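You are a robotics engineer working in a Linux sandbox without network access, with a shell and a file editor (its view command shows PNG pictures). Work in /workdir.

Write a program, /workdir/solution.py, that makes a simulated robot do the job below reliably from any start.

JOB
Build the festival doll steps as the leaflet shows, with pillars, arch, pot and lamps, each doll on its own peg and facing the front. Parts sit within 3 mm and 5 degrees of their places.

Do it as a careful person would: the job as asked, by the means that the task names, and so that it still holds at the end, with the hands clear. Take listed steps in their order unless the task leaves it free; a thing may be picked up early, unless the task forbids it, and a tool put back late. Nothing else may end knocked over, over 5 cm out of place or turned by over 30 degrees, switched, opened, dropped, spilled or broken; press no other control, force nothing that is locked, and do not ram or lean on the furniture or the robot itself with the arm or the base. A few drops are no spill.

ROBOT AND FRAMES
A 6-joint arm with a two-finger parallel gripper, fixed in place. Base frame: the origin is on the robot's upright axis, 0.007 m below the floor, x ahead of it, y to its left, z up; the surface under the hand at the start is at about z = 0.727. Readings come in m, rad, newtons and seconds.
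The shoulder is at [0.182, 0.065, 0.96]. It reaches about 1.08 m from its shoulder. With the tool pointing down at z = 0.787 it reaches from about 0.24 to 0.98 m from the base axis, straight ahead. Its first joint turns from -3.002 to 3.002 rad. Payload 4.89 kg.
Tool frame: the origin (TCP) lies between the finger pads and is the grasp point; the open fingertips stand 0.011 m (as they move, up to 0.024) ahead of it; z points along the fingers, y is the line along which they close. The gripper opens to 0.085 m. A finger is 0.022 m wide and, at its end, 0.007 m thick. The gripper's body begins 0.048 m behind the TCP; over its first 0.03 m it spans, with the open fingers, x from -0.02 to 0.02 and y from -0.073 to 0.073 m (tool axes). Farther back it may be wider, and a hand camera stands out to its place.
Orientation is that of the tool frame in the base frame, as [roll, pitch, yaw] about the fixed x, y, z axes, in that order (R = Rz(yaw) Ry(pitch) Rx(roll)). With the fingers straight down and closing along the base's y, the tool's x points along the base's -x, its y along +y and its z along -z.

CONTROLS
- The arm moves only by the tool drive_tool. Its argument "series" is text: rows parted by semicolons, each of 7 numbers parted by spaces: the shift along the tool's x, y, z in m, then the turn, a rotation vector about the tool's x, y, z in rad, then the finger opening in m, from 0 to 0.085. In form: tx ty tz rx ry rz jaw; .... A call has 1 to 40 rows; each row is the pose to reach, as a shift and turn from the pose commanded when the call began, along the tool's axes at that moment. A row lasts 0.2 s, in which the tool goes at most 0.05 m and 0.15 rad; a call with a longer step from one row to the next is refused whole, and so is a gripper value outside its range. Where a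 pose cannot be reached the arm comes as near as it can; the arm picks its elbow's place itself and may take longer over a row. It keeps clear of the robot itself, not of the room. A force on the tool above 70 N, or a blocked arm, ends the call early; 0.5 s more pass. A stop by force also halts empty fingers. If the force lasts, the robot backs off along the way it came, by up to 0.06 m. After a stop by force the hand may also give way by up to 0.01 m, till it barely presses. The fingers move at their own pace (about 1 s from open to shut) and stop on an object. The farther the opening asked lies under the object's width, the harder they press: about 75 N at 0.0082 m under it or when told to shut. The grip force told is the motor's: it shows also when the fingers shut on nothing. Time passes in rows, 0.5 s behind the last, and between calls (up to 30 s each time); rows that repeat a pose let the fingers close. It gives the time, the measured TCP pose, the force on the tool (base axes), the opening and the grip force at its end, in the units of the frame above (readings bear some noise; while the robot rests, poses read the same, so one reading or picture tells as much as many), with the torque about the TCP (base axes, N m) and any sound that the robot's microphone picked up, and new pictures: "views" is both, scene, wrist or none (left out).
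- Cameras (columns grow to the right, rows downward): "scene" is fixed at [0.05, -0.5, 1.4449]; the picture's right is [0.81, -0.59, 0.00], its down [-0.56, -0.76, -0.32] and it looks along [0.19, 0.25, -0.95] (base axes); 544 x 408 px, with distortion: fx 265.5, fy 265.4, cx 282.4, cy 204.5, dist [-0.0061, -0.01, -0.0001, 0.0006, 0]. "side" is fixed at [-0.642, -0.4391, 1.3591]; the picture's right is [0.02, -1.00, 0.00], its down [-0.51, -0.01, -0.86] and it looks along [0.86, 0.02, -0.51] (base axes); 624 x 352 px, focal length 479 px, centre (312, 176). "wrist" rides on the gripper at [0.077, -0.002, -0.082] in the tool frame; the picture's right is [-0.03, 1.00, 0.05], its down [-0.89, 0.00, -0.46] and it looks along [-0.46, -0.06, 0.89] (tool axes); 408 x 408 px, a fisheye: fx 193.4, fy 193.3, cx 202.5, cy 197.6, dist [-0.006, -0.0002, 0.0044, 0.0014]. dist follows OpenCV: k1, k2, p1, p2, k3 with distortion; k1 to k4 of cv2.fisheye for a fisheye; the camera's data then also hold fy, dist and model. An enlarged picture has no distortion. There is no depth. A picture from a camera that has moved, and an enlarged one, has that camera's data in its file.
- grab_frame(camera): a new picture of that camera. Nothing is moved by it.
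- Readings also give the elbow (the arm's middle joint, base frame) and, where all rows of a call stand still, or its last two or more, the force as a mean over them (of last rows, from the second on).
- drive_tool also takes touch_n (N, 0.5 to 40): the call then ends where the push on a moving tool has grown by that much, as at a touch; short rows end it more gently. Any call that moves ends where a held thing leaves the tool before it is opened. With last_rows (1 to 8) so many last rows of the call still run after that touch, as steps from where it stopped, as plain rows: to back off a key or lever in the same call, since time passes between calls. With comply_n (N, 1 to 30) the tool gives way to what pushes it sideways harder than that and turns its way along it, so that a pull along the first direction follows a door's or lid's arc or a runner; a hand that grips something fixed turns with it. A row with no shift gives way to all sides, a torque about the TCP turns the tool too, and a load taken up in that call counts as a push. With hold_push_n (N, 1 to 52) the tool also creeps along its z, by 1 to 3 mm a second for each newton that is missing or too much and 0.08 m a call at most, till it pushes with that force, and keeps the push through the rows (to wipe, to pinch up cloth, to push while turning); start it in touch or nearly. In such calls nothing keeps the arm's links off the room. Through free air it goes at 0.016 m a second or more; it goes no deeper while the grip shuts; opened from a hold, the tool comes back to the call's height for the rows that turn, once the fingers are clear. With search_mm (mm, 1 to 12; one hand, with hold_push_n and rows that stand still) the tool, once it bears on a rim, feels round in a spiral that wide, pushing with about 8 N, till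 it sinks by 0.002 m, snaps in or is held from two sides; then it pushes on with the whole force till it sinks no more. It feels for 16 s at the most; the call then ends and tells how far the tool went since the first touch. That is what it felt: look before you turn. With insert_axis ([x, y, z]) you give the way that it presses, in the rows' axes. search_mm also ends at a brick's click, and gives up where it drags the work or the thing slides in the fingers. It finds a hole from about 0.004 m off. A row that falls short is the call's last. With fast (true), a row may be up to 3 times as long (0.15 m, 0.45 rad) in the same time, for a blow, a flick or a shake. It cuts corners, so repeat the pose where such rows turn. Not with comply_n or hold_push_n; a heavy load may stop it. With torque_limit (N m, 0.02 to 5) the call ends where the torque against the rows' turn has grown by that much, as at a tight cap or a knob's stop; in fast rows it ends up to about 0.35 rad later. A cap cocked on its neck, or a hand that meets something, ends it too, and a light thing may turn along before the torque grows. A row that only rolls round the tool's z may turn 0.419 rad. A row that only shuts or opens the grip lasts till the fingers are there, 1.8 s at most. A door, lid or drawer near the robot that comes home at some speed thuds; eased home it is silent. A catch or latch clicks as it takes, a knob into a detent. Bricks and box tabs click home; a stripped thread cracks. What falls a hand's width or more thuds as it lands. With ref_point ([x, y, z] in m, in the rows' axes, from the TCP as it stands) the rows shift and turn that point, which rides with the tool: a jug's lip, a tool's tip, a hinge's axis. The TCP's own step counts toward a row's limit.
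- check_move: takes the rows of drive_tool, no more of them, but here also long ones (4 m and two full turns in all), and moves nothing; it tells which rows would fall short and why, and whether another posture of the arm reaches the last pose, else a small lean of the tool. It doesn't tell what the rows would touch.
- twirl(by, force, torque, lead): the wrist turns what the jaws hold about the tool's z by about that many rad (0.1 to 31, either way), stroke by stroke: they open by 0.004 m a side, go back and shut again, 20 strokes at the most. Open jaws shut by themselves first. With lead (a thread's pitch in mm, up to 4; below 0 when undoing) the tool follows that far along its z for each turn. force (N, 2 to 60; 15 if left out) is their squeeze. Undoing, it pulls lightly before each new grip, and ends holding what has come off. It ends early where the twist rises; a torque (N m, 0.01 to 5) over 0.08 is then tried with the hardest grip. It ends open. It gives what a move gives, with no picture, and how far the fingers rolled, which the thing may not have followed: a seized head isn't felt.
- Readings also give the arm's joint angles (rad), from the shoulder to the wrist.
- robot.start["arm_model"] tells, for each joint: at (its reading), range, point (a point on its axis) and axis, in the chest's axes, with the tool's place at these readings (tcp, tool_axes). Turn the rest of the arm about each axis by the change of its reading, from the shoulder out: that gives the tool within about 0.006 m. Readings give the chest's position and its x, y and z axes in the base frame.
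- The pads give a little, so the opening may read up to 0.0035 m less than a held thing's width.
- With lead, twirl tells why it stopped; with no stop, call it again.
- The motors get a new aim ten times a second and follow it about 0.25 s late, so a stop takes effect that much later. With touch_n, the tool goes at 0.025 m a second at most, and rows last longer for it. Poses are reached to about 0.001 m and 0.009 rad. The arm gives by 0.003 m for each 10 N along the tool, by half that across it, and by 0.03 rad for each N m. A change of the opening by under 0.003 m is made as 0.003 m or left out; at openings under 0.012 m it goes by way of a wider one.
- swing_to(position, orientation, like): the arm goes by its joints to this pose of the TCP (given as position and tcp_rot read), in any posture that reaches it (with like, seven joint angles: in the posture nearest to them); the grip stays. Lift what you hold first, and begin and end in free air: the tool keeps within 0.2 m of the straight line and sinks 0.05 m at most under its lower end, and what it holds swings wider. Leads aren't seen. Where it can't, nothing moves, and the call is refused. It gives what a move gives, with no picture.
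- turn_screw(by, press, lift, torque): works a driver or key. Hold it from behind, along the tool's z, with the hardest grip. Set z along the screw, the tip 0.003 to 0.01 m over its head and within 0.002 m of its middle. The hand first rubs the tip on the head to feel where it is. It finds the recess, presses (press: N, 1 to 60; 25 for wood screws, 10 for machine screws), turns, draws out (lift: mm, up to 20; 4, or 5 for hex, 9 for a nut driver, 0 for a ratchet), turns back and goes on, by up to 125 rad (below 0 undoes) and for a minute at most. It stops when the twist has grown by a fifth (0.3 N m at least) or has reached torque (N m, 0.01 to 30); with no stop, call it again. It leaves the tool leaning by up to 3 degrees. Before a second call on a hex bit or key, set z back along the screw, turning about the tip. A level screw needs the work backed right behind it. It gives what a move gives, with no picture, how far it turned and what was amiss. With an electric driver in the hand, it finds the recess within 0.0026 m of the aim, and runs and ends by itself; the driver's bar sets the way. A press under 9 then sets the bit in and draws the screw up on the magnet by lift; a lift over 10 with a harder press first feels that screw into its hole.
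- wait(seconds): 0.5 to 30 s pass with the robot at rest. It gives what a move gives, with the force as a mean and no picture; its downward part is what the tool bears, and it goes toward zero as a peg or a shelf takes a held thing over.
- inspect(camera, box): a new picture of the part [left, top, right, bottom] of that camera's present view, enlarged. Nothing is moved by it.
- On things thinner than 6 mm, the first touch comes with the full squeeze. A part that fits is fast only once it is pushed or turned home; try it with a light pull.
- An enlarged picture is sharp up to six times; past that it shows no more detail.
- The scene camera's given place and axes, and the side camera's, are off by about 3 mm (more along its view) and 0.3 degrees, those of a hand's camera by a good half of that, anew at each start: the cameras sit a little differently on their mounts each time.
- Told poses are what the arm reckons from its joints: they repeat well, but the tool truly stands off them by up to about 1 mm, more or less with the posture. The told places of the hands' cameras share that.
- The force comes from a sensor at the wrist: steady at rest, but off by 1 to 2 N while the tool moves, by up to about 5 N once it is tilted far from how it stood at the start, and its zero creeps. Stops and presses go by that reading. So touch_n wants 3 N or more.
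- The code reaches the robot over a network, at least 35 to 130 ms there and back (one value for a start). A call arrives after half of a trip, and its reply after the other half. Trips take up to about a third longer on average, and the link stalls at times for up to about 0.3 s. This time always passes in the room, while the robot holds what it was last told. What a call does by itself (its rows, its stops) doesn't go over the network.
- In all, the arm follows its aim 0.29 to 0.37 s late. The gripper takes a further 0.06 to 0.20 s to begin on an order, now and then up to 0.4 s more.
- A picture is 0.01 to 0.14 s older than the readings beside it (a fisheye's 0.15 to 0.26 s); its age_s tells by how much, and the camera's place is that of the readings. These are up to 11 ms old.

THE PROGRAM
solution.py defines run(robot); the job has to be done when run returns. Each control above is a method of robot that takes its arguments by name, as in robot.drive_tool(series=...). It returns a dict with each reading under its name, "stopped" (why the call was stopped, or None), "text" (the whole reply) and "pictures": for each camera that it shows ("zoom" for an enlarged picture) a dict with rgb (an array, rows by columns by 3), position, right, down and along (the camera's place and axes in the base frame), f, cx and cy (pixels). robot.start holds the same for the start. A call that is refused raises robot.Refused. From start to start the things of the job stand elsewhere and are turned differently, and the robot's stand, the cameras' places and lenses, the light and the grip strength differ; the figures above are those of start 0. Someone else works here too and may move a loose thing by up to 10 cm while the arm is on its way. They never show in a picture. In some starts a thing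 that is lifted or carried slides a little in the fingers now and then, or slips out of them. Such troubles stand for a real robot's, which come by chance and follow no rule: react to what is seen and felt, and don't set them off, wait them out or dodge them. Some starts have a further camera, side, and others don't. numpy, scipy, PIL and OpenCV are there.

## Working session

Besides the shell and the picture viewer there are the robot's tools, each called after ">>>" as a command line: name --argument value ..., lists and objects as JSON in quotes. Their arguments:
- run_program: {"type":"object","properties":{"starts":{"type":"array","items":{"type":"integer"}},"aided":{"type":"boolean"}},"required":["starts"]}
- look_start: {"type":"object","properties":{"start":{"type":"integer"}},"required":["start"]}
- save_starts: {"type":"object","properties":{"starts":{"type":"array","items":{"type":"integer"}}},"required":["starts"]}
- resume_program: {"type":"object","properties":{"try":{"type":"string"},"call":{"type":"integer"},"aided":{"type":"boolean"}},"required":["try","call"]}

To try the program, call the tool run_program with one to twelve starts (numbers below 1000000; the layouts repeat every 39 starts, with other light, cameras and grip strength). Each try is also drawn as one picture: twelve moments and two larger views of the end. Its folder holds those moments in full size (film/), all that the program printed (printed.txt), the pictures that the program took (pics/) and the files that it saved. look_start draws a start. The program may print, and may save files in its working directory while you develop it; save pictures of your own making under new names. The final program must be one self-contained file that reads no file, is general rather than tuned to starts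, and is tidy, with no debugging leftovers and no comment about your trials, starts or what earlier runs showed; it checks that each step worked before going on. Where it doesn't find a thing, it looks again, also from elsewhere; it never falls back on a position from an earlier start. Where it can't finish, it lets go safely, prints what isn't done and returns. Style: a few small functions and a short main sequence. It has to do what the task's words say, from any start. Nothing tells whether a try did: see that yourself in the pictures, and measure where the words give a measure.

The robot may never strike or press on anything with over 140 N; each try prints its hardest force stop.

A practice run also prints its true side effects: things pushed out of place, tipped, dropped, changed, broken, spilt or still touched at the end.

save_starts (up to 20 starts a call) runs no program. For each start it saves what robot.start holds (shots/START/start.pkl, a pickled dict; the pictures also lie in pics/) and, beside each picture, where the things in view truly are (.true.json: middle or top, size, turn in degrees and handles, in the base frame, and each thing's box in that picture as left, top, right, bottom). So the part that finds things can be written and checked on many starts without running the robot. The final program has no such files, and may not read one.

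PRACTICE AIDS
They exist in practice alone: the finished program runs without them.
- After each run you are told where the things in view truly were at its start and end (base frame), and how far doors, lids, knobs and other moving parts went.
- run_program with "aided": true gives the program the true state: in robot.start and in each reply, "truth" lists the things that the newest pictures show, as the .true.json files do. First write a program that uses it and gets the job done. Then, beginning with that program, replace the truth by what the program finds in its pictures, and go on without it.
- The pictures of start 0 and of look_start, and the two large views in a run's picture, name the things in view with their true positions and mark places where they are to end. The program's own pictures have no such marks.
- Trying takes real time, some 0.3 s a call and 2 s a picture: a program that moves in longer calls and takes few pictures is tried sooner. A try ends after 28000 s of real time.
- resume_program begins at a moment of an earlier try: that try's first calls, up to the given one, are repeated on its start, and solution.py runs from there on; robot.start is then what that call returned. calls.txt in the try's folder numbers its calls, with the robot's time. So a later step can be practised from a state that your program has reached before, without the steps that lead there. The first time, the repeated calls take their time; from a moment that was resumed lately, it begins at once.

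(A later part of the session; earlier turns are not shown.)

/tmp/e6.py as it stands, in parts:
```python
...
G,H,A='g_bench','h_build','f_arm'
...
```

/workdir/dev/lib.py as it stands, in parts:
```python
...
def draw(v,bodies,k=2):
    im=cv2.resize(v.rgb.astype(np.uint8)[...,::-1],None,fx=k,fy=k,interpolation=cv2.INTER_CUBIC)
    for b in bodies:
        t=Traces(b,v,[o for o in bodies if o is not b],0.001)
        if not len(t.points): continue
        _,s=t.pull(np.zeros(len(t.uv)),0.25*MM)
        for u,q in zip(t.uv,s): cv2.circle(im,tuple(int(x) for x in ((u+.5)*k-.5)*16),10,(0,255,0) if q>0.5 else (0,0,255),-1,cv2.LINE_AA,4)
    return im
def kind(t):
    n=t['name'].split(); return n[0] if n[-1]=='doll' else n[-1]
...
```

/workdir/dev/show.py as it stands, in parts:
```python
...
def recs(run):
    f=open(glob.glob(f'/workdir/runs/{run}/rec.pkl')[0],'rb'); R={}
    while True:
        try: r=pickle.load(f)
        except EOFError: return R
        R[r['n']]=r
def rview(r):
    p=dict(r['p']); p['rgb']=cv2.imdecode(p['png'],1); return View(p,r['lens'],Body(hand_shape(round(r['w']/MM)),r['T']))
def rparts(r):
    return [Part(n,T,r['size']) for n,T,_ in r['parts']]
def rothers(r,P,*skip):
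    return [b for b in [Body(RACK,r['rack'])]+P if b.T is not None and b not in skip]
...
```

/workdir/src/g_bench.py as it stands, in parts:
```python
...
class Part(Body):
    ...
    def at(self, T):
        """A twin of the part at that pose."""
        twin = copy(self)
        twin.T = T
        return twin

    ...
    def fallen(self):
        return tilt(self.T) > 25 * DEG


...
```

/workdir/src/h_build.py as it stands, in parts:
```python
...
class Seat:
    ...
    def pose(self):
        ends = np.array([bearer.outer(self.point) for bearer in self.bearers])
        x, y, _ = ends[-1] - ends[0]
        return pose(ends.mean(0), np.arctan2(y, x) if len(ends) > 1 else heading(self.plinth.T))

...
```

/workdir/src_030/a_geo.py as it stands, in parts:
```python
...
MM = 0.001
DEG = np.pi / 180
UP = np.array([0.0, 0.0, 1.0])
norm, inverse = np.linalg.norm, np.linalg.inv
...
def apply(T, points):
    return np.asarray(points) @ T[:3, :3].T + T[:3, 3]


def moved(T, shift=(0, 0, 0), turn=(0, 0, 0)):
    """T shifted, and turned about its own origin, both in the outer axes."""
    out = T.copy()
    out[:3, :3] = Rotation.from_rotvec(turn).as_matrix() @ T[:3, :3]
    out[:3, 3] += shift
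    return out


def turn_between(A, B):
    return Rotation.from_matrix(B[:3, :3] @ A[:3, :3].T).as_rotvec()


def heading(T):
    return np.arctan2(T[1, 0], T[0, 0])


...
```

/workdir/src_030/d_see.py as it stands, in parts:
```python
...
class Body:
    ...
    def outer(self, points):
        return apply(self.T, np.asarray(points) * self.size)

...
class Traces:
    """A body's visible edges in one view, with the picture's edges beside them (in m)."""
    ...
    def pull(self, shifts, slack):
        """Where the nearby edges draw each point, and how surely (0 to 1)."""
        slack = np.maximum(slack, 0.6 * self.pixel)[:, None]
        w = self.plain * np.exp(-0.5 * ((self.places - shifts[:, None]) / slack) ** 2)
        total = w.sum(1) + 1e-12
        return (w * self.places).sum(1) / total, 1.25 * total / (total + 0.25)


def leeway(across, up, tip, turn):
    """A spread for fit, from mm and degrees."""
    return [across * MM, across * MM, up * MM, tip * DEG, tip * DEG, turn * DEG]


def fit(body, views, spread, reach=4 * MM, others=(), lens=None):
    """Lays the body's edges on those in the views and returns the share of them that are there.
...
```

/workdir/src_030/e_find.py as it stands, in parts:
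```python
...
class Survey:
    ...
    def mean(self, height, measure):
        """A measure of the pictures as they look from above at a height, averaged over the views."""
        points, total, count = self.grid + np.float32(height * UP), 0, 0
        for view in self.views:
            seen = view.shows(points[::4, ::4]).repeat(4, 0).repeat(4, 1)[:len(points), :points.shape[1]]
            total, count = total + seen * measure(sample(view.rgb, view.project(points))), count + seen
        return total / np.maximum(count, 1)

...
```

View /workdir/v/a.png

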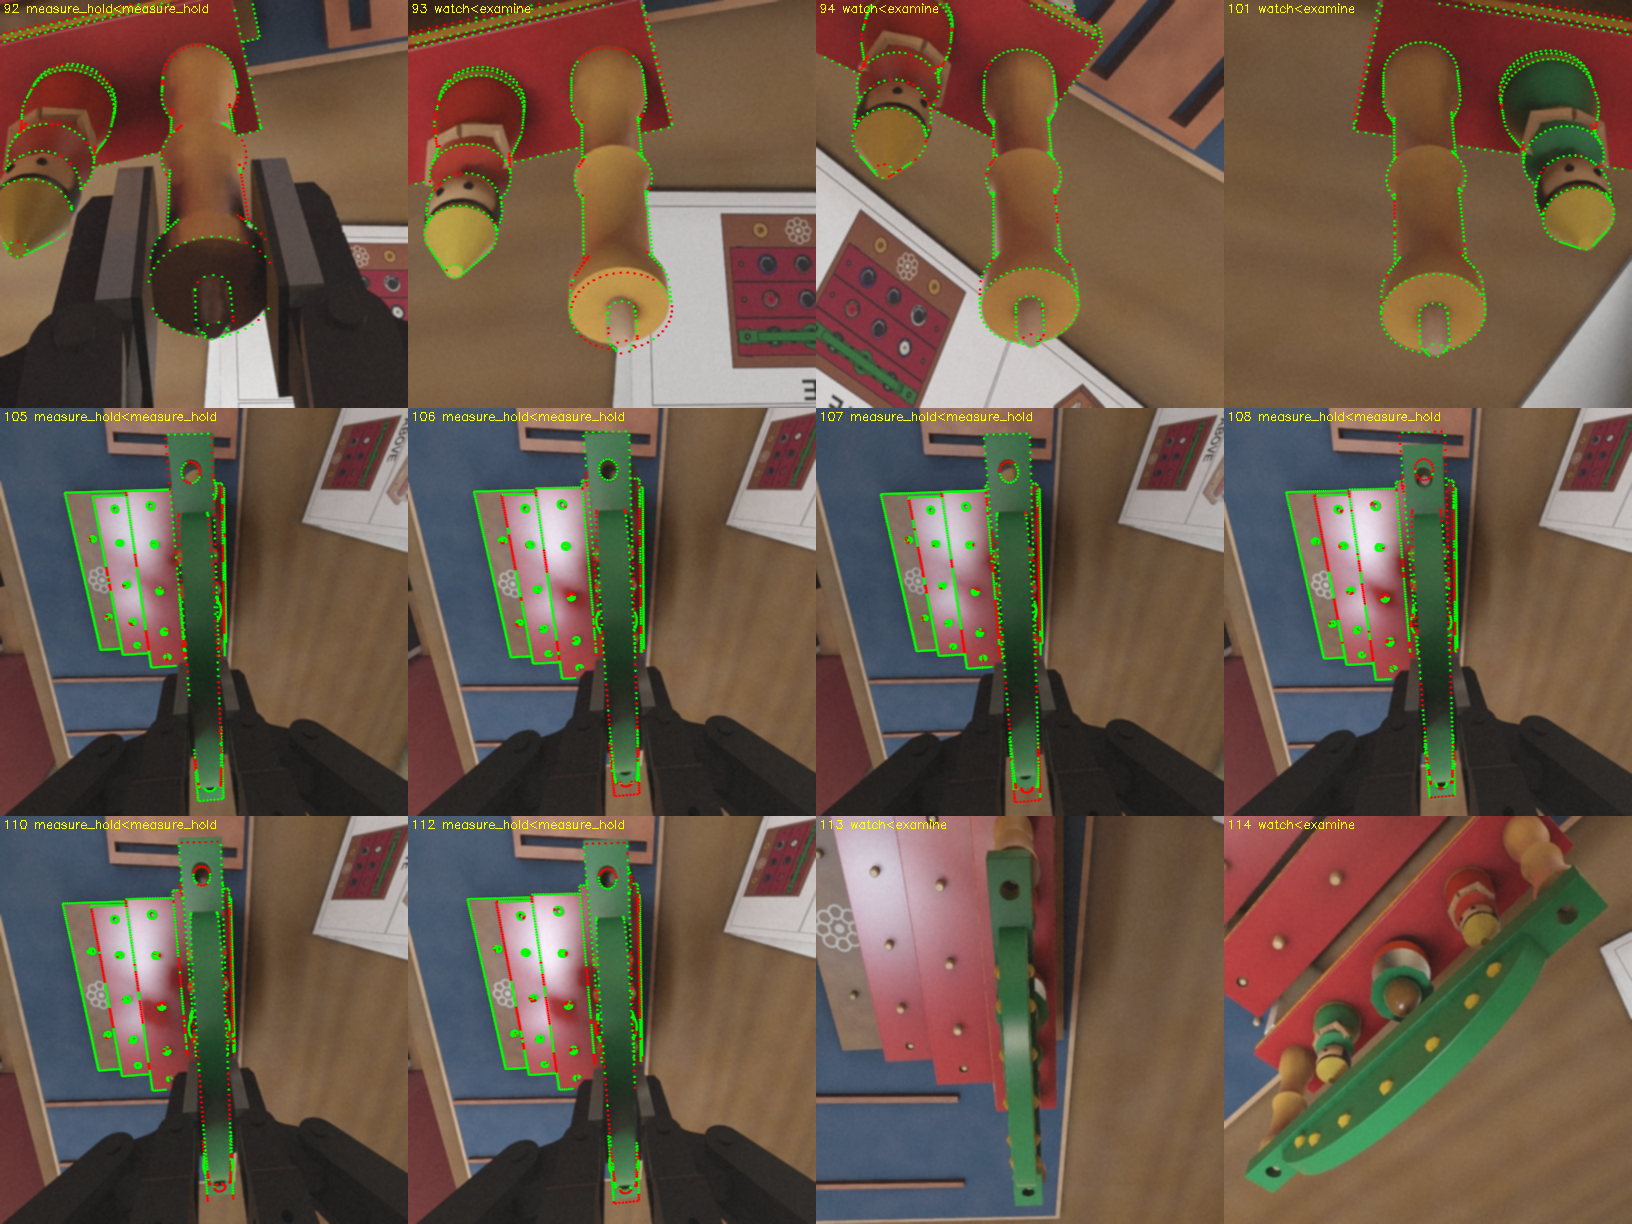

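```bash
cd /workdir && cat dev/slides.py | head -30; cat dev/lib.py | head -40; cat > dev/t22.py <<'EOF'
from dev.show import *
R=recs(sys.argv[1]); ims=[]
for n in map(int,sys.argv[2:]):
    r=R[n]; v=rview(r); P=rparts(r); part=P[r['held']]; others=rothers(r,P,part); A=r['T']; H=r['hold']; print('view',n,'f',v.f)
    guesses = [(0, 0, None, 0)] + [(z, 0, leeway(0, 4, 0, 0), 0.06) for z in (6, -2, -8, -14)]
    guesses += [(z, tip, leeway(3, 3, 4, 2), 0.15) for z in (0, -4,-8) for tip in (0,)]
    for z, tip, spread, doubt in guesses:
        twin = part.at(moved(A @ pose(pitch=tip * DEG) @ H, z * MM * UP))
        if spread: fit(twin, [v], spread, 5 * MM, others)
        rough, q = twin.T, fit(twin, [v], leeway(1, 0, 0.5, 0.5), 3 * MM, others)
        h=inverse(A)@twin.T; print(z,tip,'q%.3f'%q,((h-H)[:3,3]/MM).round(1),(turn_between(H,h)/DEG).round(1))
        if z in(0,-8) and n==int(sys.argv[2]): ims.append(cv2.resize(draw(v,[twin],3),None,fx=1,fy=1)[:,420:740])
    ims.append(cv2.resize(draw(v,[],3),None,fx=1,fy=1)[:,420:740])
cv2.imwrite('v/a.png',np.hstack(ims))
EOF
./py dev/t22.py 032_start162 105 107
```

```text
from dev.show import *
np.set_printoptions(precision=0,suppress=True)
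for run in sys.argv[1:]:
  for d in sorted(glob.glob('runs/'+run)):
    R=recs(d[5:]); out=[]; H=None; N=0
    for n,r in R.items():
        if r['held'] is None: H=None; continue
        name,T,_=r['parts'][r['held']]; c=KIT[name].box.mean(0)*r['size']
        if H is None: H=apply(r['hold'],c); N+=1; k=0
        k+=1
        ts=sorted([t for t in r['truth'] or [] if kind(t)==name],key=lambda t:norm(t['centre']-apply(r['T'],H)))
        if ts:
            h=apply(inverse(r['T']),ts[0]['centre'])
            if 2.6*MM<norm(h-H)<.06: out.append('v%d/%d %s%s t%s'%(n,k,name,r['T'][:3,:3]@(h-H)/MM@pose(yaw=heading(r['T']))[:3,:3],ts[0]['tilt'])); H=h
    if out: print(d[5:],N,'picks',*out)
from dev.util import mont,pickle,json,rect
import sys,glob,time
for f in sorted(glob.glob('/workdir/src/*.py')): exec(compile(open(f).read(),f,'exec'))
def mkview(d,lens=None,w=85):
    T=np.eye(4);T[:3,:3]=d['tR'];T[:3,3]=d['tp']
    return View(d,lens,Body(hand_shape(w),T))
def draw(v,bodies,k=2):
    im=cv2.resize(v.rgb.astype(np.uint8)[...,::-1],None,fx=k,fy=k,interpolation=cv2.INTER_CUBIC)
    for b in bodies:
        t=Traces(b,v,[o for o in bodies if o is not b],0.001)
        if not len(t.points): continue
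        _,s=t.pull(np.zeros(len(t.uv)),0.25*MM)
        for u,q in zip(t.uv,s): cv2.circle(im,tuple(int(x) for x in ((u+.5)*k-.5)*16),10,(0,255,0) if q>0.5 else (0,0,255),-1,cv2.LINE_AA,4)
    return im
def kind(t):
    n=t['name'].split(); return n[0] if n[-1]=='doll' else n[-1]
def tbody(t,size):
    k=kind(t); return Body(KIT[k],pose([*t['centre'][:2],t['foot_top_z'][0]],(t['yaw']-(0 if k in('tread','arch') else 90))*DEG),size)
def load9(s,run='009'):
    S=pickle.load(open(f'runs/{run}_start{s}/data.pkl','rb'))
    S['t']=json.load(open(f'shots/{s}/pics/000_scene.true.json'))['things']
    S['V']=lambda tag,lens:[View(p,lens,Body(hand_shape(w/MM),T)) for g,p,T,w in S['pics'] if g in tag]
    return S
class R: pass
def bench9(s,run='012'):
    S=load9(s,run); r=R(); r.start=S['start']; b=Bench(r); b.arm.lens[:]=S['lens']; b.plinth.T=S['P']; b.set_mat(S['mat2'])
    for p in b.parts: p.size=S['size']
    return S,b
view 105 f 238.9
0 0 q0.758 [0.4 0.4 0. ] [ 0.3 -0.   0.1]
6 0 q0.652 [-0.4  0.4 -5.5] [-0.   0.1  0.2]
-2 0 q0.758 [0.4 0.4 0. ] [ 0.3 -0.1  0.1]
-8 0 q0.755 [0.4 0.4 0.1] [ 0.3 -0.1  0.1]
-14 0 q0.574 [1.7 0.6 6.2] [0.1 0.6 0. ]
0 0 q0.770 [ 0.3  0.3 -0.3] [0.4 0.2 0.1]
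-4 0 q0.765 [ 0.4  0.3 -0.1] [0.4 0.  0.1]
-8 0 q0.736 [0.6 0.4 2.4] [0.4 2.  0. ]
view 107 f 238.9
0 0 q0.670 [ 0.4 -0.1  0. ] [-0.  -0.1  0.1]
6 0 q0.667 [ 0.4 -0.1  0.1] [-0.1 -0.2  0. ]
-2 0 q0.671 [ 0.4 -0.2  0.2] [ 0.  -0.2  0.1]
-8 0 q0.741 [ 1.3 -0.3  5.4] [0.5 1.5 0.1]
-14 0 q0.578 [ 0.2 -0.3  8.7] [0.6 0.1 0.1]
0 0 q0.670 [ 0.7 -0.3  2. ] [0.4 0.4 0.1]
-4 0 q0.753 [ 1.  -0.3  4.6] [0.6 2.3 0.1]
-8 0 q0.756 [ 1.  -0.3  4.5] [0.6 2.3 0.1]
```

View /workdir/v/a.png

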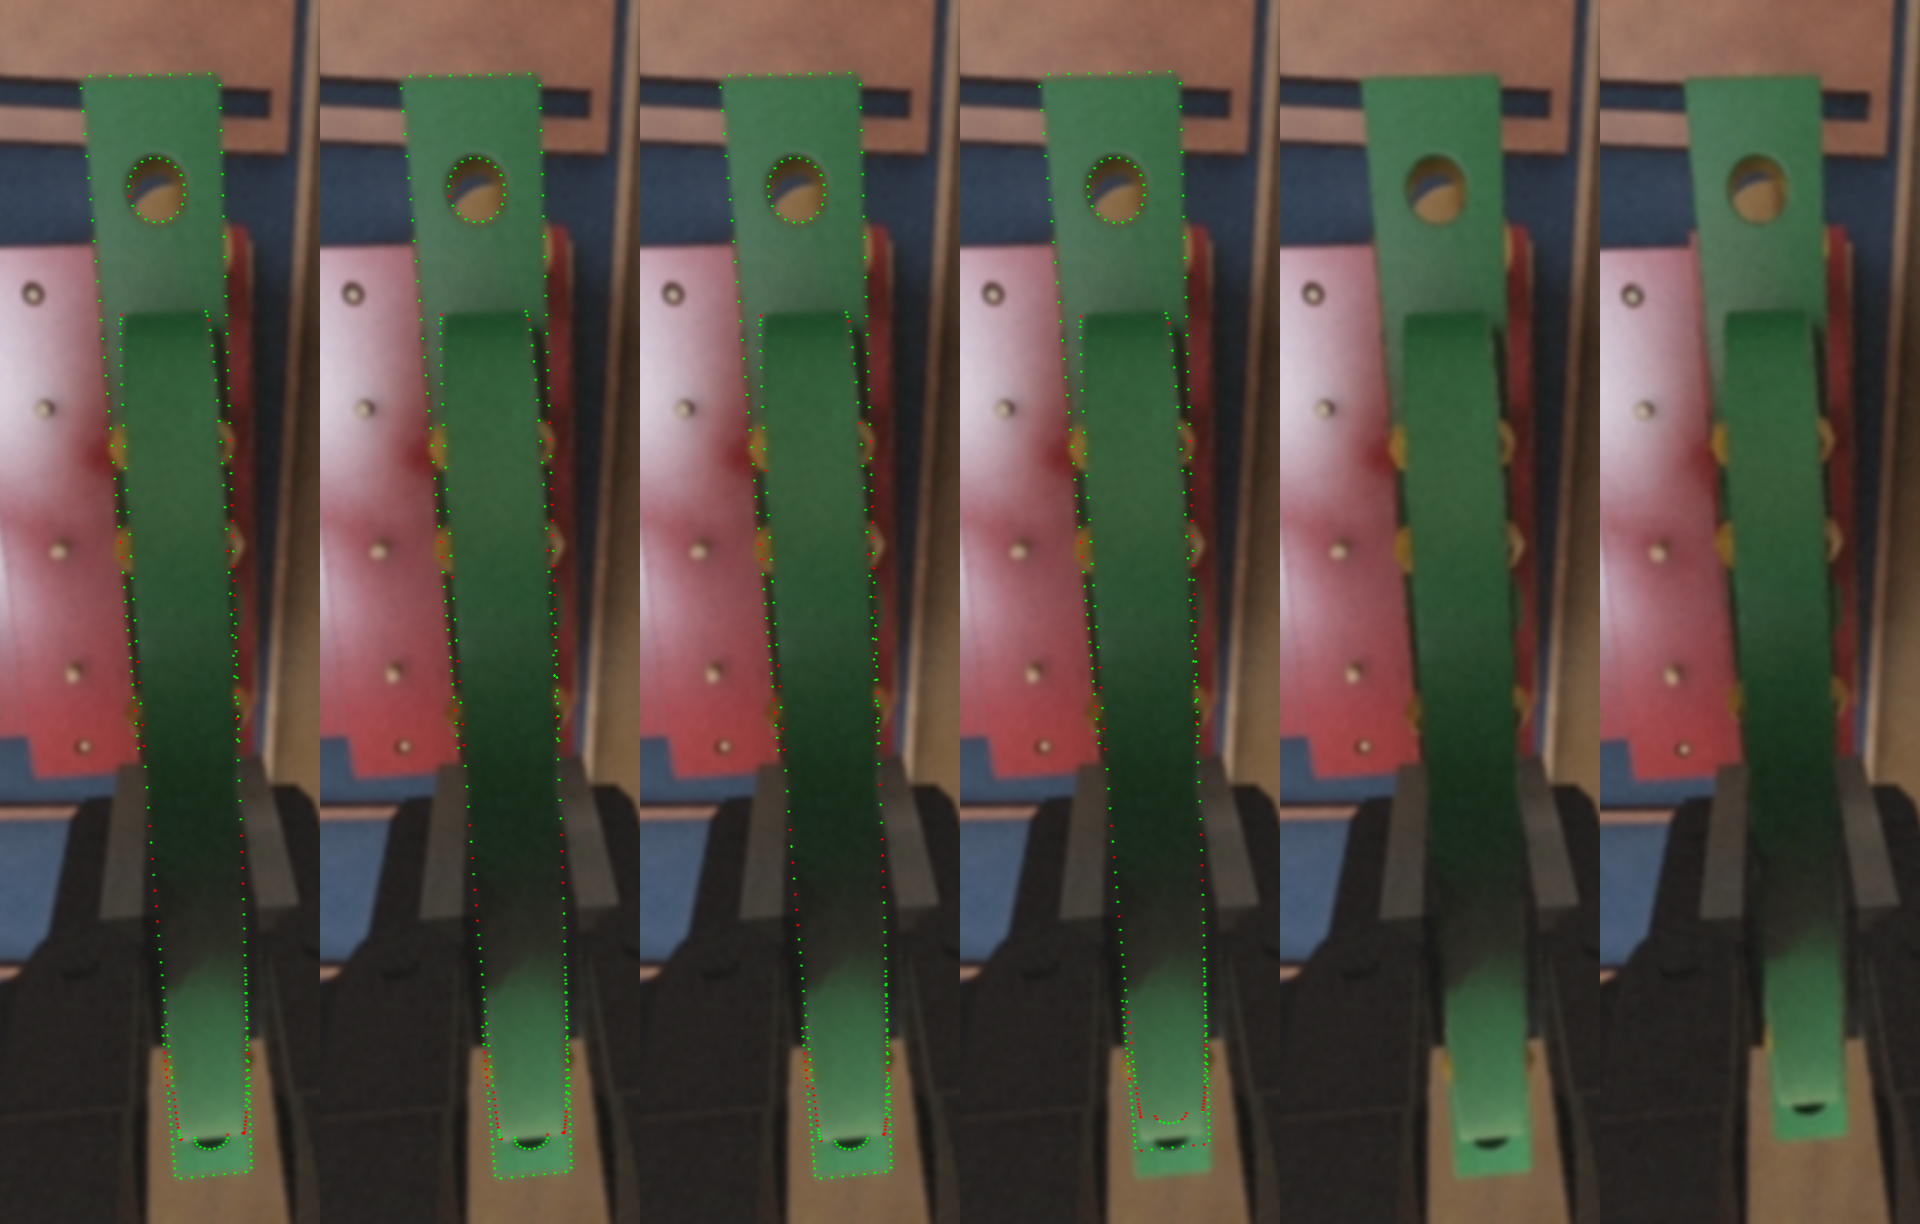

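```bash
cd /workdir && sed -n 478,502p runs/032_start162/calls.txt | tr '\n' ';'; cat > dev/t23.py <<'EOF'
from dev.show import *
R=recs(sys.argv[1])
for n in range(int(sys.argv[2]),int(sys.argv[3])):
    r=R[n]; print(n,r['call'],'tcp',r['T'][:3,3].round(3),'yaw %.0f'%(heading(r['T'])/DEG),[(kind(t),t['centre'],t['tilt']) for t in r['truth'] if kind(t) in sys.argv[4:]])
EOF
./py dev/t23.py 032_start162 104 121 arch; ./py dev/t23.py 032_start162 114 121 pillar; python3 -m dev.show 032_start162 115r 116r 117r 118r 119r 120r
```

```text
478 771.3 s inspect;479 773.6 s drive_tool;480 776.7 s drive_tool;481 778.4 s drive_tool;482 780.2 s drive_tool;483 781.5 s drive_tool;484 782.8 s drive_tool;485 784.0 s drive_tool;486 785.7 s drive_tool;487 785.8 s check_move;488 789.5 s drive_tool;489 789.5 s inspect;490 789.6 s check_move;491 792.9 s drive_tool;492 792.9 s inspect;493 793.0 s check_move;494 796.7 s drive_tool;495 796.7 s inspect;496 796.8 s check_move;497 800.5 s drive_tool;498 800.5 s inspect;499 800.6 s check_move;500 803.9 s drive_tool;501 803.9 s inspect;502 812.3 s check_move;104 424 tcp [ 0.184 -0.618  0.85 ] yaw 57 [('arch', [0.184, -0.618, 0.748], 0)]
105 434 tcp [ 0.396 -0.433  1.022] yaw 43 [('arch', [0.396, -0.432, 1.005], 0)]
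106 442 tcp [ 0.398 -0.437  0.994] yaw 43 [('arch', [0.399, -0.436, 0.972], 3)]
107 444 tcp [ 0.396 -0.434  1.021] yaw 43 [('arch', [0.397, -0.433, 0.999], 2)]
108 451 tcp [ 0.398 -0.436  0.993] yaw 43 [('arch', [0.399, -0.435, 0.972], 3)]
109 453 tcp [ 0.395 -0.433  1.021] yaw 43 [('arch', [0.396, -0.432, 0.999], 3)]
110 458 tcp [ 0.397 -0.435  0.993] yaw 43 [('arch', [0.399, -0.434, 0.972], 3)]
111 460 tcp [ 0.396 -0.433  1.026] yaw 43 [('arch', [0.397, -0.432, 1.005], 2)]
112 465 tcp [ 0.394 -0.437  0.992] yaw 43 [('arch', [0.395, -0.436, 0.972], 3)]
113 470 tcp [ 0.445 -0.392  1.131] yaw 43 [('arch', [0.395, -0.435, 0.972], 3)]
114 473 tcp [ 0.399 -0.37   1.13 ] yaw 88 [('arch', [0.395, -0.435, 0.972], 3)]
115 478 tcp [ 0.393 -0.434  1.034] yaw 43 [('arch', [0.395, -0.435, 0.972], 3)]
116 489 tcp [ 0.451 -0.39   0.995] yaw 40 [('arch', [0.399, -0.435, 0.967], 0)]
117 492 tcp [ 0.397 -0.364  0.995] yaw 90 [('arch', [0.399, -0.435, 0.967], 0)]
118 495 tcp [ 0.448 -0.496  0.998] yaw 130 [('arch', [0.468, -0.516, 0.739], 0)]
119 498 tcp [ 0.324 -0.422  0.995] yaw 170 [('arch', [0.468, -0.516, 0.739], 0)]
120 501 tcp [ 0.339 -0.481  0.995] yaw -140 [('arch', [0.468, -0.516, 0.739], 0)]
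114 473 tcp [ 0.399 -0.37   1.13 ] yaw 88 [('pillar', [0.33, -0.497, 0.907], 1), ('pillar', [0.466, -0.373, 0.907], 0)]
115 478 tcp [ 0.393 -0.434  1.034] yaw 43 [('pillar', [0.33, -0.497, 0.907], 1), ('pillar', [0.466, -0.373, 0.907], 0)]
116 489 tcp [ 0.451 -0.39   0.995] yaw 40 [('pillar', [0.331, -0.497, 0.907], 0), ('pillar', [0.466, -0.372, 0.907], 0)]
117 492 tcp [ 0.397 -0.364  0.995] yaw 90 [('pillar', [0.331, -0.497, 0.907], 0), ('pillar', [0.466, -0.372, 0.907], 0)]
118 495 tcp [ 0.448 -0.496  0.998] yaw 130 [('pillar', [0.331, -0.497, 0.907], 0), ('pillar', [0.465, -0.372, 0.907], 0)]
119 498 tcp [ 0.324 -0.422  0.995] yaw 170 [('pillar', [0.331, -0.497, 0.907], 0), ('pillar', [0.465, -0.372, 0.907], 0)]
120 501 tcp [ 0.339 -0.481  0.995] yaw -140 [('pillar', [0.331, -0.497, 0.907], 0), ('pillar', [0.465, -0.372, 0.907], 0)]
```

View /workdir/v/a.png

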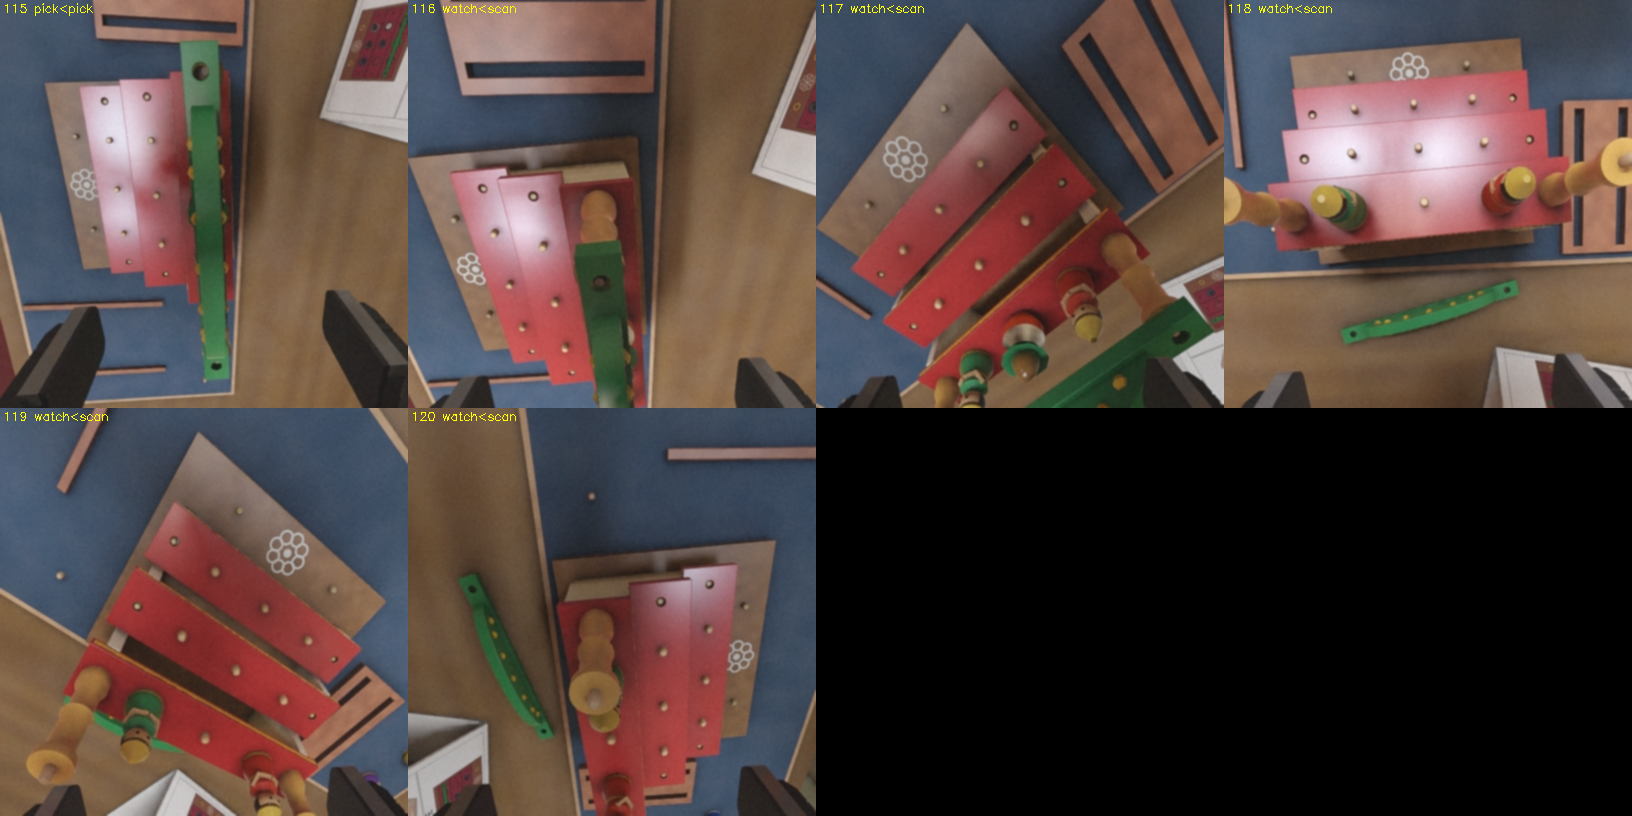

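```bash
cd /workdir && ls runs/*/rec.pkl | wc -l; ./py dev/slides.py '02[2-8]*' '032*' 2>&1 | cut -c1-260 | tail -40
```

```text
59
Traceback (most recent call last):
  File "/workdir/dev/slides.py", line 5, in <module>
    R=recs(d[5:]); out=[]; H=None; N=0
  File "/workdir/dev/show.py", line 3, in recs
    f=open(glob.glob(f'/workdir/runs/{run}/rec.pkl')[0],'rb'); R={}
           ~~~~~~~~~~~~~~~~~~~~~~~~~~~~~~~~~~~~~~~~~^^^
IndexError: list index out of range
```

```bash
cd /workdir && sed -i "s|for d in sorted(glob.glob('runs/'+run)):|for d in sorted(f[:-8] for f in glob.glob('runs/'+run+'/rec.pkl')):|" dev/slides.py; ./py dev/slides.py '0*' 2>&1 | cut -c1-230 | tail -45
```

```text
Traceback (most recent call last):
  File "/workdir/dev/slides.py", line 9, in <module>
    if H is None: H=apply(r['hold'],c); N+=1; k=0
                          ~^^^^^^^^
KeyError: 'hold'
```

```bash
cd /workdir && sed -i "s|if r\['held'\] is None: H=None; continue|if r.get('held') is None or 'hold' not in r: H=None; continue|; s|r\['truth'\] or|r.get('truth') or|" dev/slides.py; ./py dev/slides.py '0*' 2>&1 | cut -c1-230 | tail -45
```

```text
027_start125 21 picks v97/1 pink[-1. -1. -2.] t1 v109/1 blue[-1. -1. -3.] t0
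027_start128 1 picks v20/1 side[-39.   7.  31.] t58
027_start129 4 picks v34/1 tread[-0. -0. -5.] t0 v41/1 tread[-1. -1. -5.] t0
027_start132 19 picks v34/1 tread[-0.  1. -4.] t0 v35/2 tread[-0. -0. -7.] t0 v41/1 tread[-1.  0. -5.] t1
027_start135 22 picks v138/11 yellow[-1.  0. -5.] t1 v167/1 yellow[-1.  1. -3.] t1
027_start137 3 picks v27/1 side[-0.  1. -4.] t0
027_start138 20 picks v20/1 side[ 1. -0. -8.] t1 v27/1 side[ 1. -1. -7.] t0 v62/1 red[-1.  1. -4.] t1
028_start127 19 picks v52/1 tread[ 0.  0. -3.] t1 v110/2 blue[ 0. -0. -3.] t0
028_start140 20 picks v142/1 orange[-50.   0.   1.] t0 v143/2 orange[ 3.  0. 33.] t0 v144/3 orange[ -2.  -1. -34.] t0 v145/4 orange[ 2. -1. 33.] t0 v146/5 orange[ -1.   1. -32.] t0 v147/6 orange[ 0. -1. 32.] t0 v148/7 orange[ -2. 
028_start48 19 picks v24/1 side[-0.  1. -5.] t2 v31/1 side[ 0. -0. -5.] t0 v88/2 pillar[-1. -0. -3.] t0 v94/1 arch[ 0. -1. -3.] t1
029_start147 16 picks v44/1 tread[ 0.  1. -3.] t1 v305/1 yellow[-0. -0. -4.] t1 v335/1 white[ 3. -0. -3.] t1
029_start149 1 picks v50/1 side[ 0.  0. -5.] t1
029_start151 22 picks v31/1 side[-0. -0. -6.] t0 v52/1 tread[-0.  0. -9.] t0 v143/1 blue[-1.  0. -4.] t1
030_start129 19 picks v208/1 purple[-1. -0. -3.] t1
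030_start138 22 picks v49/1 tread[ 1. -0. -6.] t1 v245/1 purple[ 1.  0. -3.] t0
030_start141 36 picks v309/1 white[-3. -0. -5.] t2 v314/1 white[-1. -0. -4.] t1 v324/1 white[ -2.  -0. -10.] t2 v347/1 purple[6. 0. 3.] t77
030_start154 22 picks v206/1 white[ 4. -0. -6.] t3
032_start162 11 picks v106/2 arch[ 1. -1. -4.] t3
032_start167 19 picks v102/1 pink[-1. -1. -3.] t1
032_start177 19 picks v68/1 tread[ 1. -1. -3.] t0
```

```bash
cd /workdir && cat > dev/t24.py <<'EOF'
# in-hand dataset with made-up slides
from dev.show import *
half=int(sys.argv[1]); rng=np.random.default_rng(half); out=[]
GU=[(0,0,None)]+[(z,0,leeway(0,4,0,0)) for z in (6,-2,-8,-14,-20,-26)]+[(z,tip,leeway(3,3,4,2)) for z in (0,-8,-16) for tip in (-12,0,12)]+[(z,tip,leeway(1,3,2,0.5)) for z in (0,-5) for tip in (-6,-3,0,3,6)]
for f in sorted(glob.glob('runs/02[789]*/rec.pkl')+glob.glob('runs/03[02]*/rec.pkl'))[half::2]:
    R=recs(f[5:-8]); prev=None
    for n,r in R.items():
        first=r.get('held') is not None and prev is None; prev=r.get('held')
        if not first or 'hold' not in r or not r['by'].startswith('measure_hold'): continue
        P=rparts(r); part=P[r['held']]; A=r['T']; part.T=A@r['hold']
        if part.fallen() or rng.random()>dict(arch=1,tread=.5,side=.5).get(part.name,.15): continue
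        ts=[norm(t['centre']-part.outer(part.shape.box.mean(0))) for t in r['truth'] or [] if kind(t)==part.name]
        if not ts or min(ts)>1.8*MM: continue
        v=rview(r); others=rothers(r,P,part); fit(part,[v],leeway(1,0,.5,.5),3*MM,others); ref=part.T
        for k in range(6 if part.name=='arch' else 4):
            dz=0 if k==0 else rng.uniform(2,9) if k<3 else rng.uniform(-2,6); tip=0 if k<2 else rng.uniform(-5,5)
            c=pose((0,0,.018)); prior=moved(A@c@pose(pitch=tip*DEG)@inverse(c)@r['hold'],dz*MM*UP); H=inverse(A)@prior; C=[]
            for z,tp,spread in GU:
                twin=part.at(moved(A@pose(pitch=tp*DEG)@H,z*MM*UP))
                if spread: fit(twin,[v],spread,5*MM,others)
                rough,q=twin.T,fit(twin,[v],leeway(1,0,.5,.5),3*MM,others)
                t=Traces(twin,v,others,MM)
                s=t.pull(np.zeros(len(t.uv)),.25*MM)[1] if len(t.uv) else np.zeros(0)
                C.append(dict(T=twin.T,rough=rough,q=q,s=s.astype('f2'),normal=t.normal.astype('f2'),pts=t.points.astype('f2')))
            out.append(dict(id=(f[5:-8],n),name=part.name,size=part.size,A=A,ref=ref,prior=prior,dz=dz,tip=tip,C=C))
pickle.dump(out,open(f'dev/slide{half}.pkl','wb')); print(len(out))
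EOF
(OMP_NUM_THREADS=1 ./py dev/t24.py 0 & OMP_NUM_THREADS=1 ./py dev/t24.py 1; wait)
```

```text
200
238
```

```bash
cd /workdir && cat > dev/t25.py <<'EOF'
from dev.lib import *
D=[d for h in(0,1) for d in pickle.load(open(f'dev/slide{h}.pkl','rb'))]
def bal(c,p,k):
    if len(c['s'])<25: return 0
    n=c['normal'].astype(float); w=(abs(n@n.T).clip(0,1)**k).sum(1)**-p
    return w@c['s']/w.sum()
for d in D:
    x=dict(arch=95,tread=95,side=75).get(d['name'],0); P=np.array([[x,0,0],[-x,0,0]])*d['size']
    d['g']=d['name'] if x else 'round'
    for c in d['C']:
        e=(apply(c['T'],P)-apply(d['ref'],P))/MM; c['e']=max(norm(e[:,:2],axis=1).max()/1.2,abs(e[:,2]).max()/3)
        c['dx']=abs((c['T']-c['rough'])[:,3]@d['A'][:,0]); c['b']={k:bal(c,*k) for k in((0,1),(.5,8),(1,2),(1,8),(1,30))}; c['b']['q']=c['q']
def ev(key,dz,df,dt):
    doubt=np.array([0]+[dz]*6+[df]*9+[dt]*10); r={}
    for d in D:
        s=np.array([c['b'][key]-40*c['dx'] for c in d['C']])-doubt
        r.setdefault((d['g'],'0' if d['dz']==0 else 'z' if d['tip']==0 else 't'),[]).append(d['C'][s.argmax()]['e']>1)
    print('%-8s'%str(key),dz,df,dt,' '.join('%s-%s %d/%d'%(*k,sum(v),len(v)) for k,v in sorted(r.items())))
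if __name__=='__main__':
  ev('q',.06,.15,9); ev('q',.06,.15,.08); ev('q',.03,.1,.05)
  for k in((.5,8),(1,2),(1,8),(1,30)):
    ev(k,.06,.15,9); ev(k,.04,.08,9); ev(k,.04,.15,.07)
EOF
./py dev/t25.py
```

```text
q        0.06 0.15 9 arch-0 0/23 arch-t 64/92 arch-z 7/23 round-0 0/21 round-t 2/42 round-z 0/21 side-0 0/25 side-t 8/50 side-z 1/25 tread-0 0/29 tread-t 3/58 tread-z 0/29
q        0.06 0.15 0.08 arch-0 0/23 arch-t 24/92 arch-z 4/23 round-0 0/21 round-t 0/42 round-z 0/21 side-0 0/25 side-t 0/50 side-z 0/25 tread-0 0/29 tread-t 0/58 tread-z 0/29
q        0.03 0.1 0.05 arch-0 0/23 arch-t 13/92 arch-z 1/23 round-0 0/21 round-t 1/42 round-z 0/21 side-0 0/25 side-t 0/50 side-z 0/25 tread-0 0/29 tread-t 0/58 tread-z 0/29
(0.5, 8) 0.06 0.15 9 arch-0 0/23 arch-t 54/92 arch-z 4/23 round-0 0/21 round-t 2/42 round-z 0/21 side-0 0/25 side-t 8/50 side-z 0/25 tread-0 0/29 tread-t 0/58 tread-z 0/29
(0.5, 8) 0.04 0.08 9 arch-0 0/23 arch-t 34/92 arch-z 1/23 round-0 0/21 round-t 1/42 round-z 0/21 side-0 0/25 side-t 8/50 side-z 0/25 tread-0 0/29 tread-t 0/58 tread-z 0/29
(0.5, 8) 0.04 0.15 0.07 arch-0 0/23 arch-t 19/92 arch-z 1/23 round-0 0/21 round-t 0/42 round-z 0/21 side-0 0/25 side-t 0/50 side-z 0/25 tread-0 0/29 tread-t 0/58 tread-z 0/29
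(1, 2)   0.06 0.15 9 arch-0 0/23 arch-t 48/92 arch-z 3/23 round-0 0/21 round-t 2/42 round-z 0/21 side-0 0/25 side-t 8/50 side-z 0/25 tread-0 0/29 tread-t 1/58 tread-z 0/29
(1, 2)   0.04 0.08 9 arch-0 0/23 arch-t 36/92 arch-z 2/23 round-0 0/21 round-t 1/42 round-z 0/21 side-0 0/25 side-t 8/50 side-z 0/25 tread-0 0/29 tread-t 0/58 tread-z 0/29
(1, 2)   0.04 0.15 0.07 arch-0 0/23 arch-t 22/92 arch-z 2/23 round-0 0/21 round-t 0/42 round-z 0/21 side-0 0/25 side-t 0/50 side-z 0/25 tread-0 0/29 tread-t 0/58 tread-z 0/29
(1, 8)   0.06 0.15 9 arch-0 0/23 arch-t 48/92 arch-z 4/23 round-0 0/21 round-t 2/42 round-z 0/21 side-0 0/25 side-t 8/50 side-z 0/25 tread-0 0/29 tread-t 0/58 tread-z 0/29
(1, 8)   0.04 0.08 9 arch-0 0/23 arch-t 38/92 arch-z 2/23 round-0 0/21 round-t 1/42 round-z 0/21 side-0 0/25 side-t 8/50 side-z 0/25 tread-0 0/29 tread-t 0/58 tread-z 0/29
(1, 8)   0.04 0.15 0.07 arch-0 0/23 arch-t 30/92 arch-z 3/23 round-0 0/21 round-t 0/42 round-z 0/21 side-0 0/25 side-t 0/50 side-z 0/25 tread-0 0/29 tread-t 0/58 tread-z 0/29
(1, 30)  0.06 0.15 9 arch-0 0/23 arch-t 56/92 arch-z 11/23 round-0 0/21 round-t 1/42 round-z 0/21 side-0 0/25 side-t 8/50 side-z 1/25 tread-0 0/29 tread-t 0/58 tread-z 0/29
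(1, 30)  0.04 0.08 9 arch-0 1/23 arch-t 44/92 arch-z 10/23 round-0 0/21 round-t 1/42 round-z 0/21 side-0 0/25 side-t 8/50 side-z 0/25 tread-0 0/29 tread-t 0/58 tread-z 0/29
(1, 30)  0.04 0.15 0.07 arch-0 2/23 arch-t 39/92 arch-z 11/23 round-0 0/21 round-t 0/42 round-z 0/21 side-0 0/25 side-t 0/50 side-z 0/25 tread-0 0/29 tread-t 0/58 tread-z 0/29
```

```bash
cd /workdir && cat > dev/t26.py <<'EOF'
from dev.t25 import *
print('oracle',sum(min(c['e'] for c in d['C'])>1 for d in D))
for k in('q',(.5,8)):
  for a in((.015,.04,.02),(.02,.05,.025),(.02,.1,.02),(.03,.075,.04),(.03,.1,.03),(.01,.1,.01),(.04,.1,.04)): ev(k,*a)
# margin of wrong candidates where nothing slid
for g in('arch','round','side','tread'):
  for k in('q',(.5,8)):
    m=[max([c['b'][k]-40*c['dx'] for c in d['C'][1:] if c['e']>1],default=0)-(d['C'][0]['b'][k]-40*d['C'][0]['dx']) for d in D if d['g']==g and d['dz']==0]
    print(g,k,np.sort(m)[-5:].round(3))
EOF
./py dev/t26.py | sed 's/ side-0.*//'
```

```text
oracle 1
q        0.015 0.04 0.02 arch-0 1/23 arch-t 7/92 arch-z 1/23 round-0 1/21 round-t 1/42 round-z 1/21
q        0.02 0.05 0.025 arch-0 1/23 arch-t 7/92 arch-z 1/23 round-0 1/21 round-t 1/42 round-z 1/21
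q        0.02 0.1 0.02 arch-0 1/23 arch-t 7/92 arch-z 1/23 round-0 1/21 round-t 1/42 round-z 1/21
q        0.03 0.075 0.04 arch-0 1/23 arch-t 10/92 arch-z 2/23 round-0 0/21 round-t 1/42 round-z 0/21
q        0.03 0.1 0.03 arch-0 1/23 arch-t 7/92 arch-z 2/23 round-0 1/21 round-t 1/42 round-z 1/21
q        0.01 0.1 0.01 arch-0 1/23 arch-t 7/92 arch-z 1/23 round-0 1/21 round-t 1/42 round-z 1/21
q        0.04 0.1 0.04 arch-0 1/23 arch-t 10/92 arch-z 2/23 round-0 1/21 round-t 1/42 round-z 1/21
(0.5, 8) 0.015 0.04 0.02 arch-0 0/23 arch-t 5/92 arch-z 0/23 round-0 0/21 round-t 1/42 round-z 0/21
(0.5, 8) 0.02 0.05 0.025 arch-0 0/23 arch-t 5/92 arch-z 0/23 round-0 0/21 round-t 1/42 round-z 0/21
(0.5, 8) 0.02 0.1 0.02 arch-0 0/23 arch-t 5/92 arch-z 0/23 round-0 0/21 round-t 1/42 round-z 0/21
(0.5, 8) 0.03 0.075 0.04 arch-0 0/23 arch-t 8/92 arch-z 1/23 round-0 0/21 round-t 1/42 round-z 0/21
(0.5, 8) 0.03 0.1 0.03 arch-0 0/23 arch-t 5/92 arch-z 1/23 round-0 0/21 round-t 1/42 round-z 0/21
(0.5, 8) 0.01 0.1 0.01 arch-0 1/23 arch-t 5/92 arch-z 0/23 round-0 0/21 round-t 1/42 round-z 0/21
(0.5, 8) 0.04 0.1 0.04 arch-0 0/23 arch-t 8/92 arch-z 1/23 round-0 0/21 round-t 1/42 round-z 0/21
arch q [0.003 0.005 0.016 0.019 0.054]
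arch (0.5, 8) [-0.006 -0.     0.005  0.032  0.038]
round q [-0.121 -0.111 -0.089  0.059  0.083]
round (0.5, 8) [-0.127 -0.116 -0.084  0.083  0.092]
side q [-0.054 -0.045 -0.008 -0.006  0.092]
side (0.5, 8) [-0.046 -0.038 -0.016 -0.001  0.093]
tread q [-0.113 -0.097 -0.094 -0.066 -0.065]
tread (0.5, 8) [-0.135 -0.129 -0.116 -0.1   -0.058]
```

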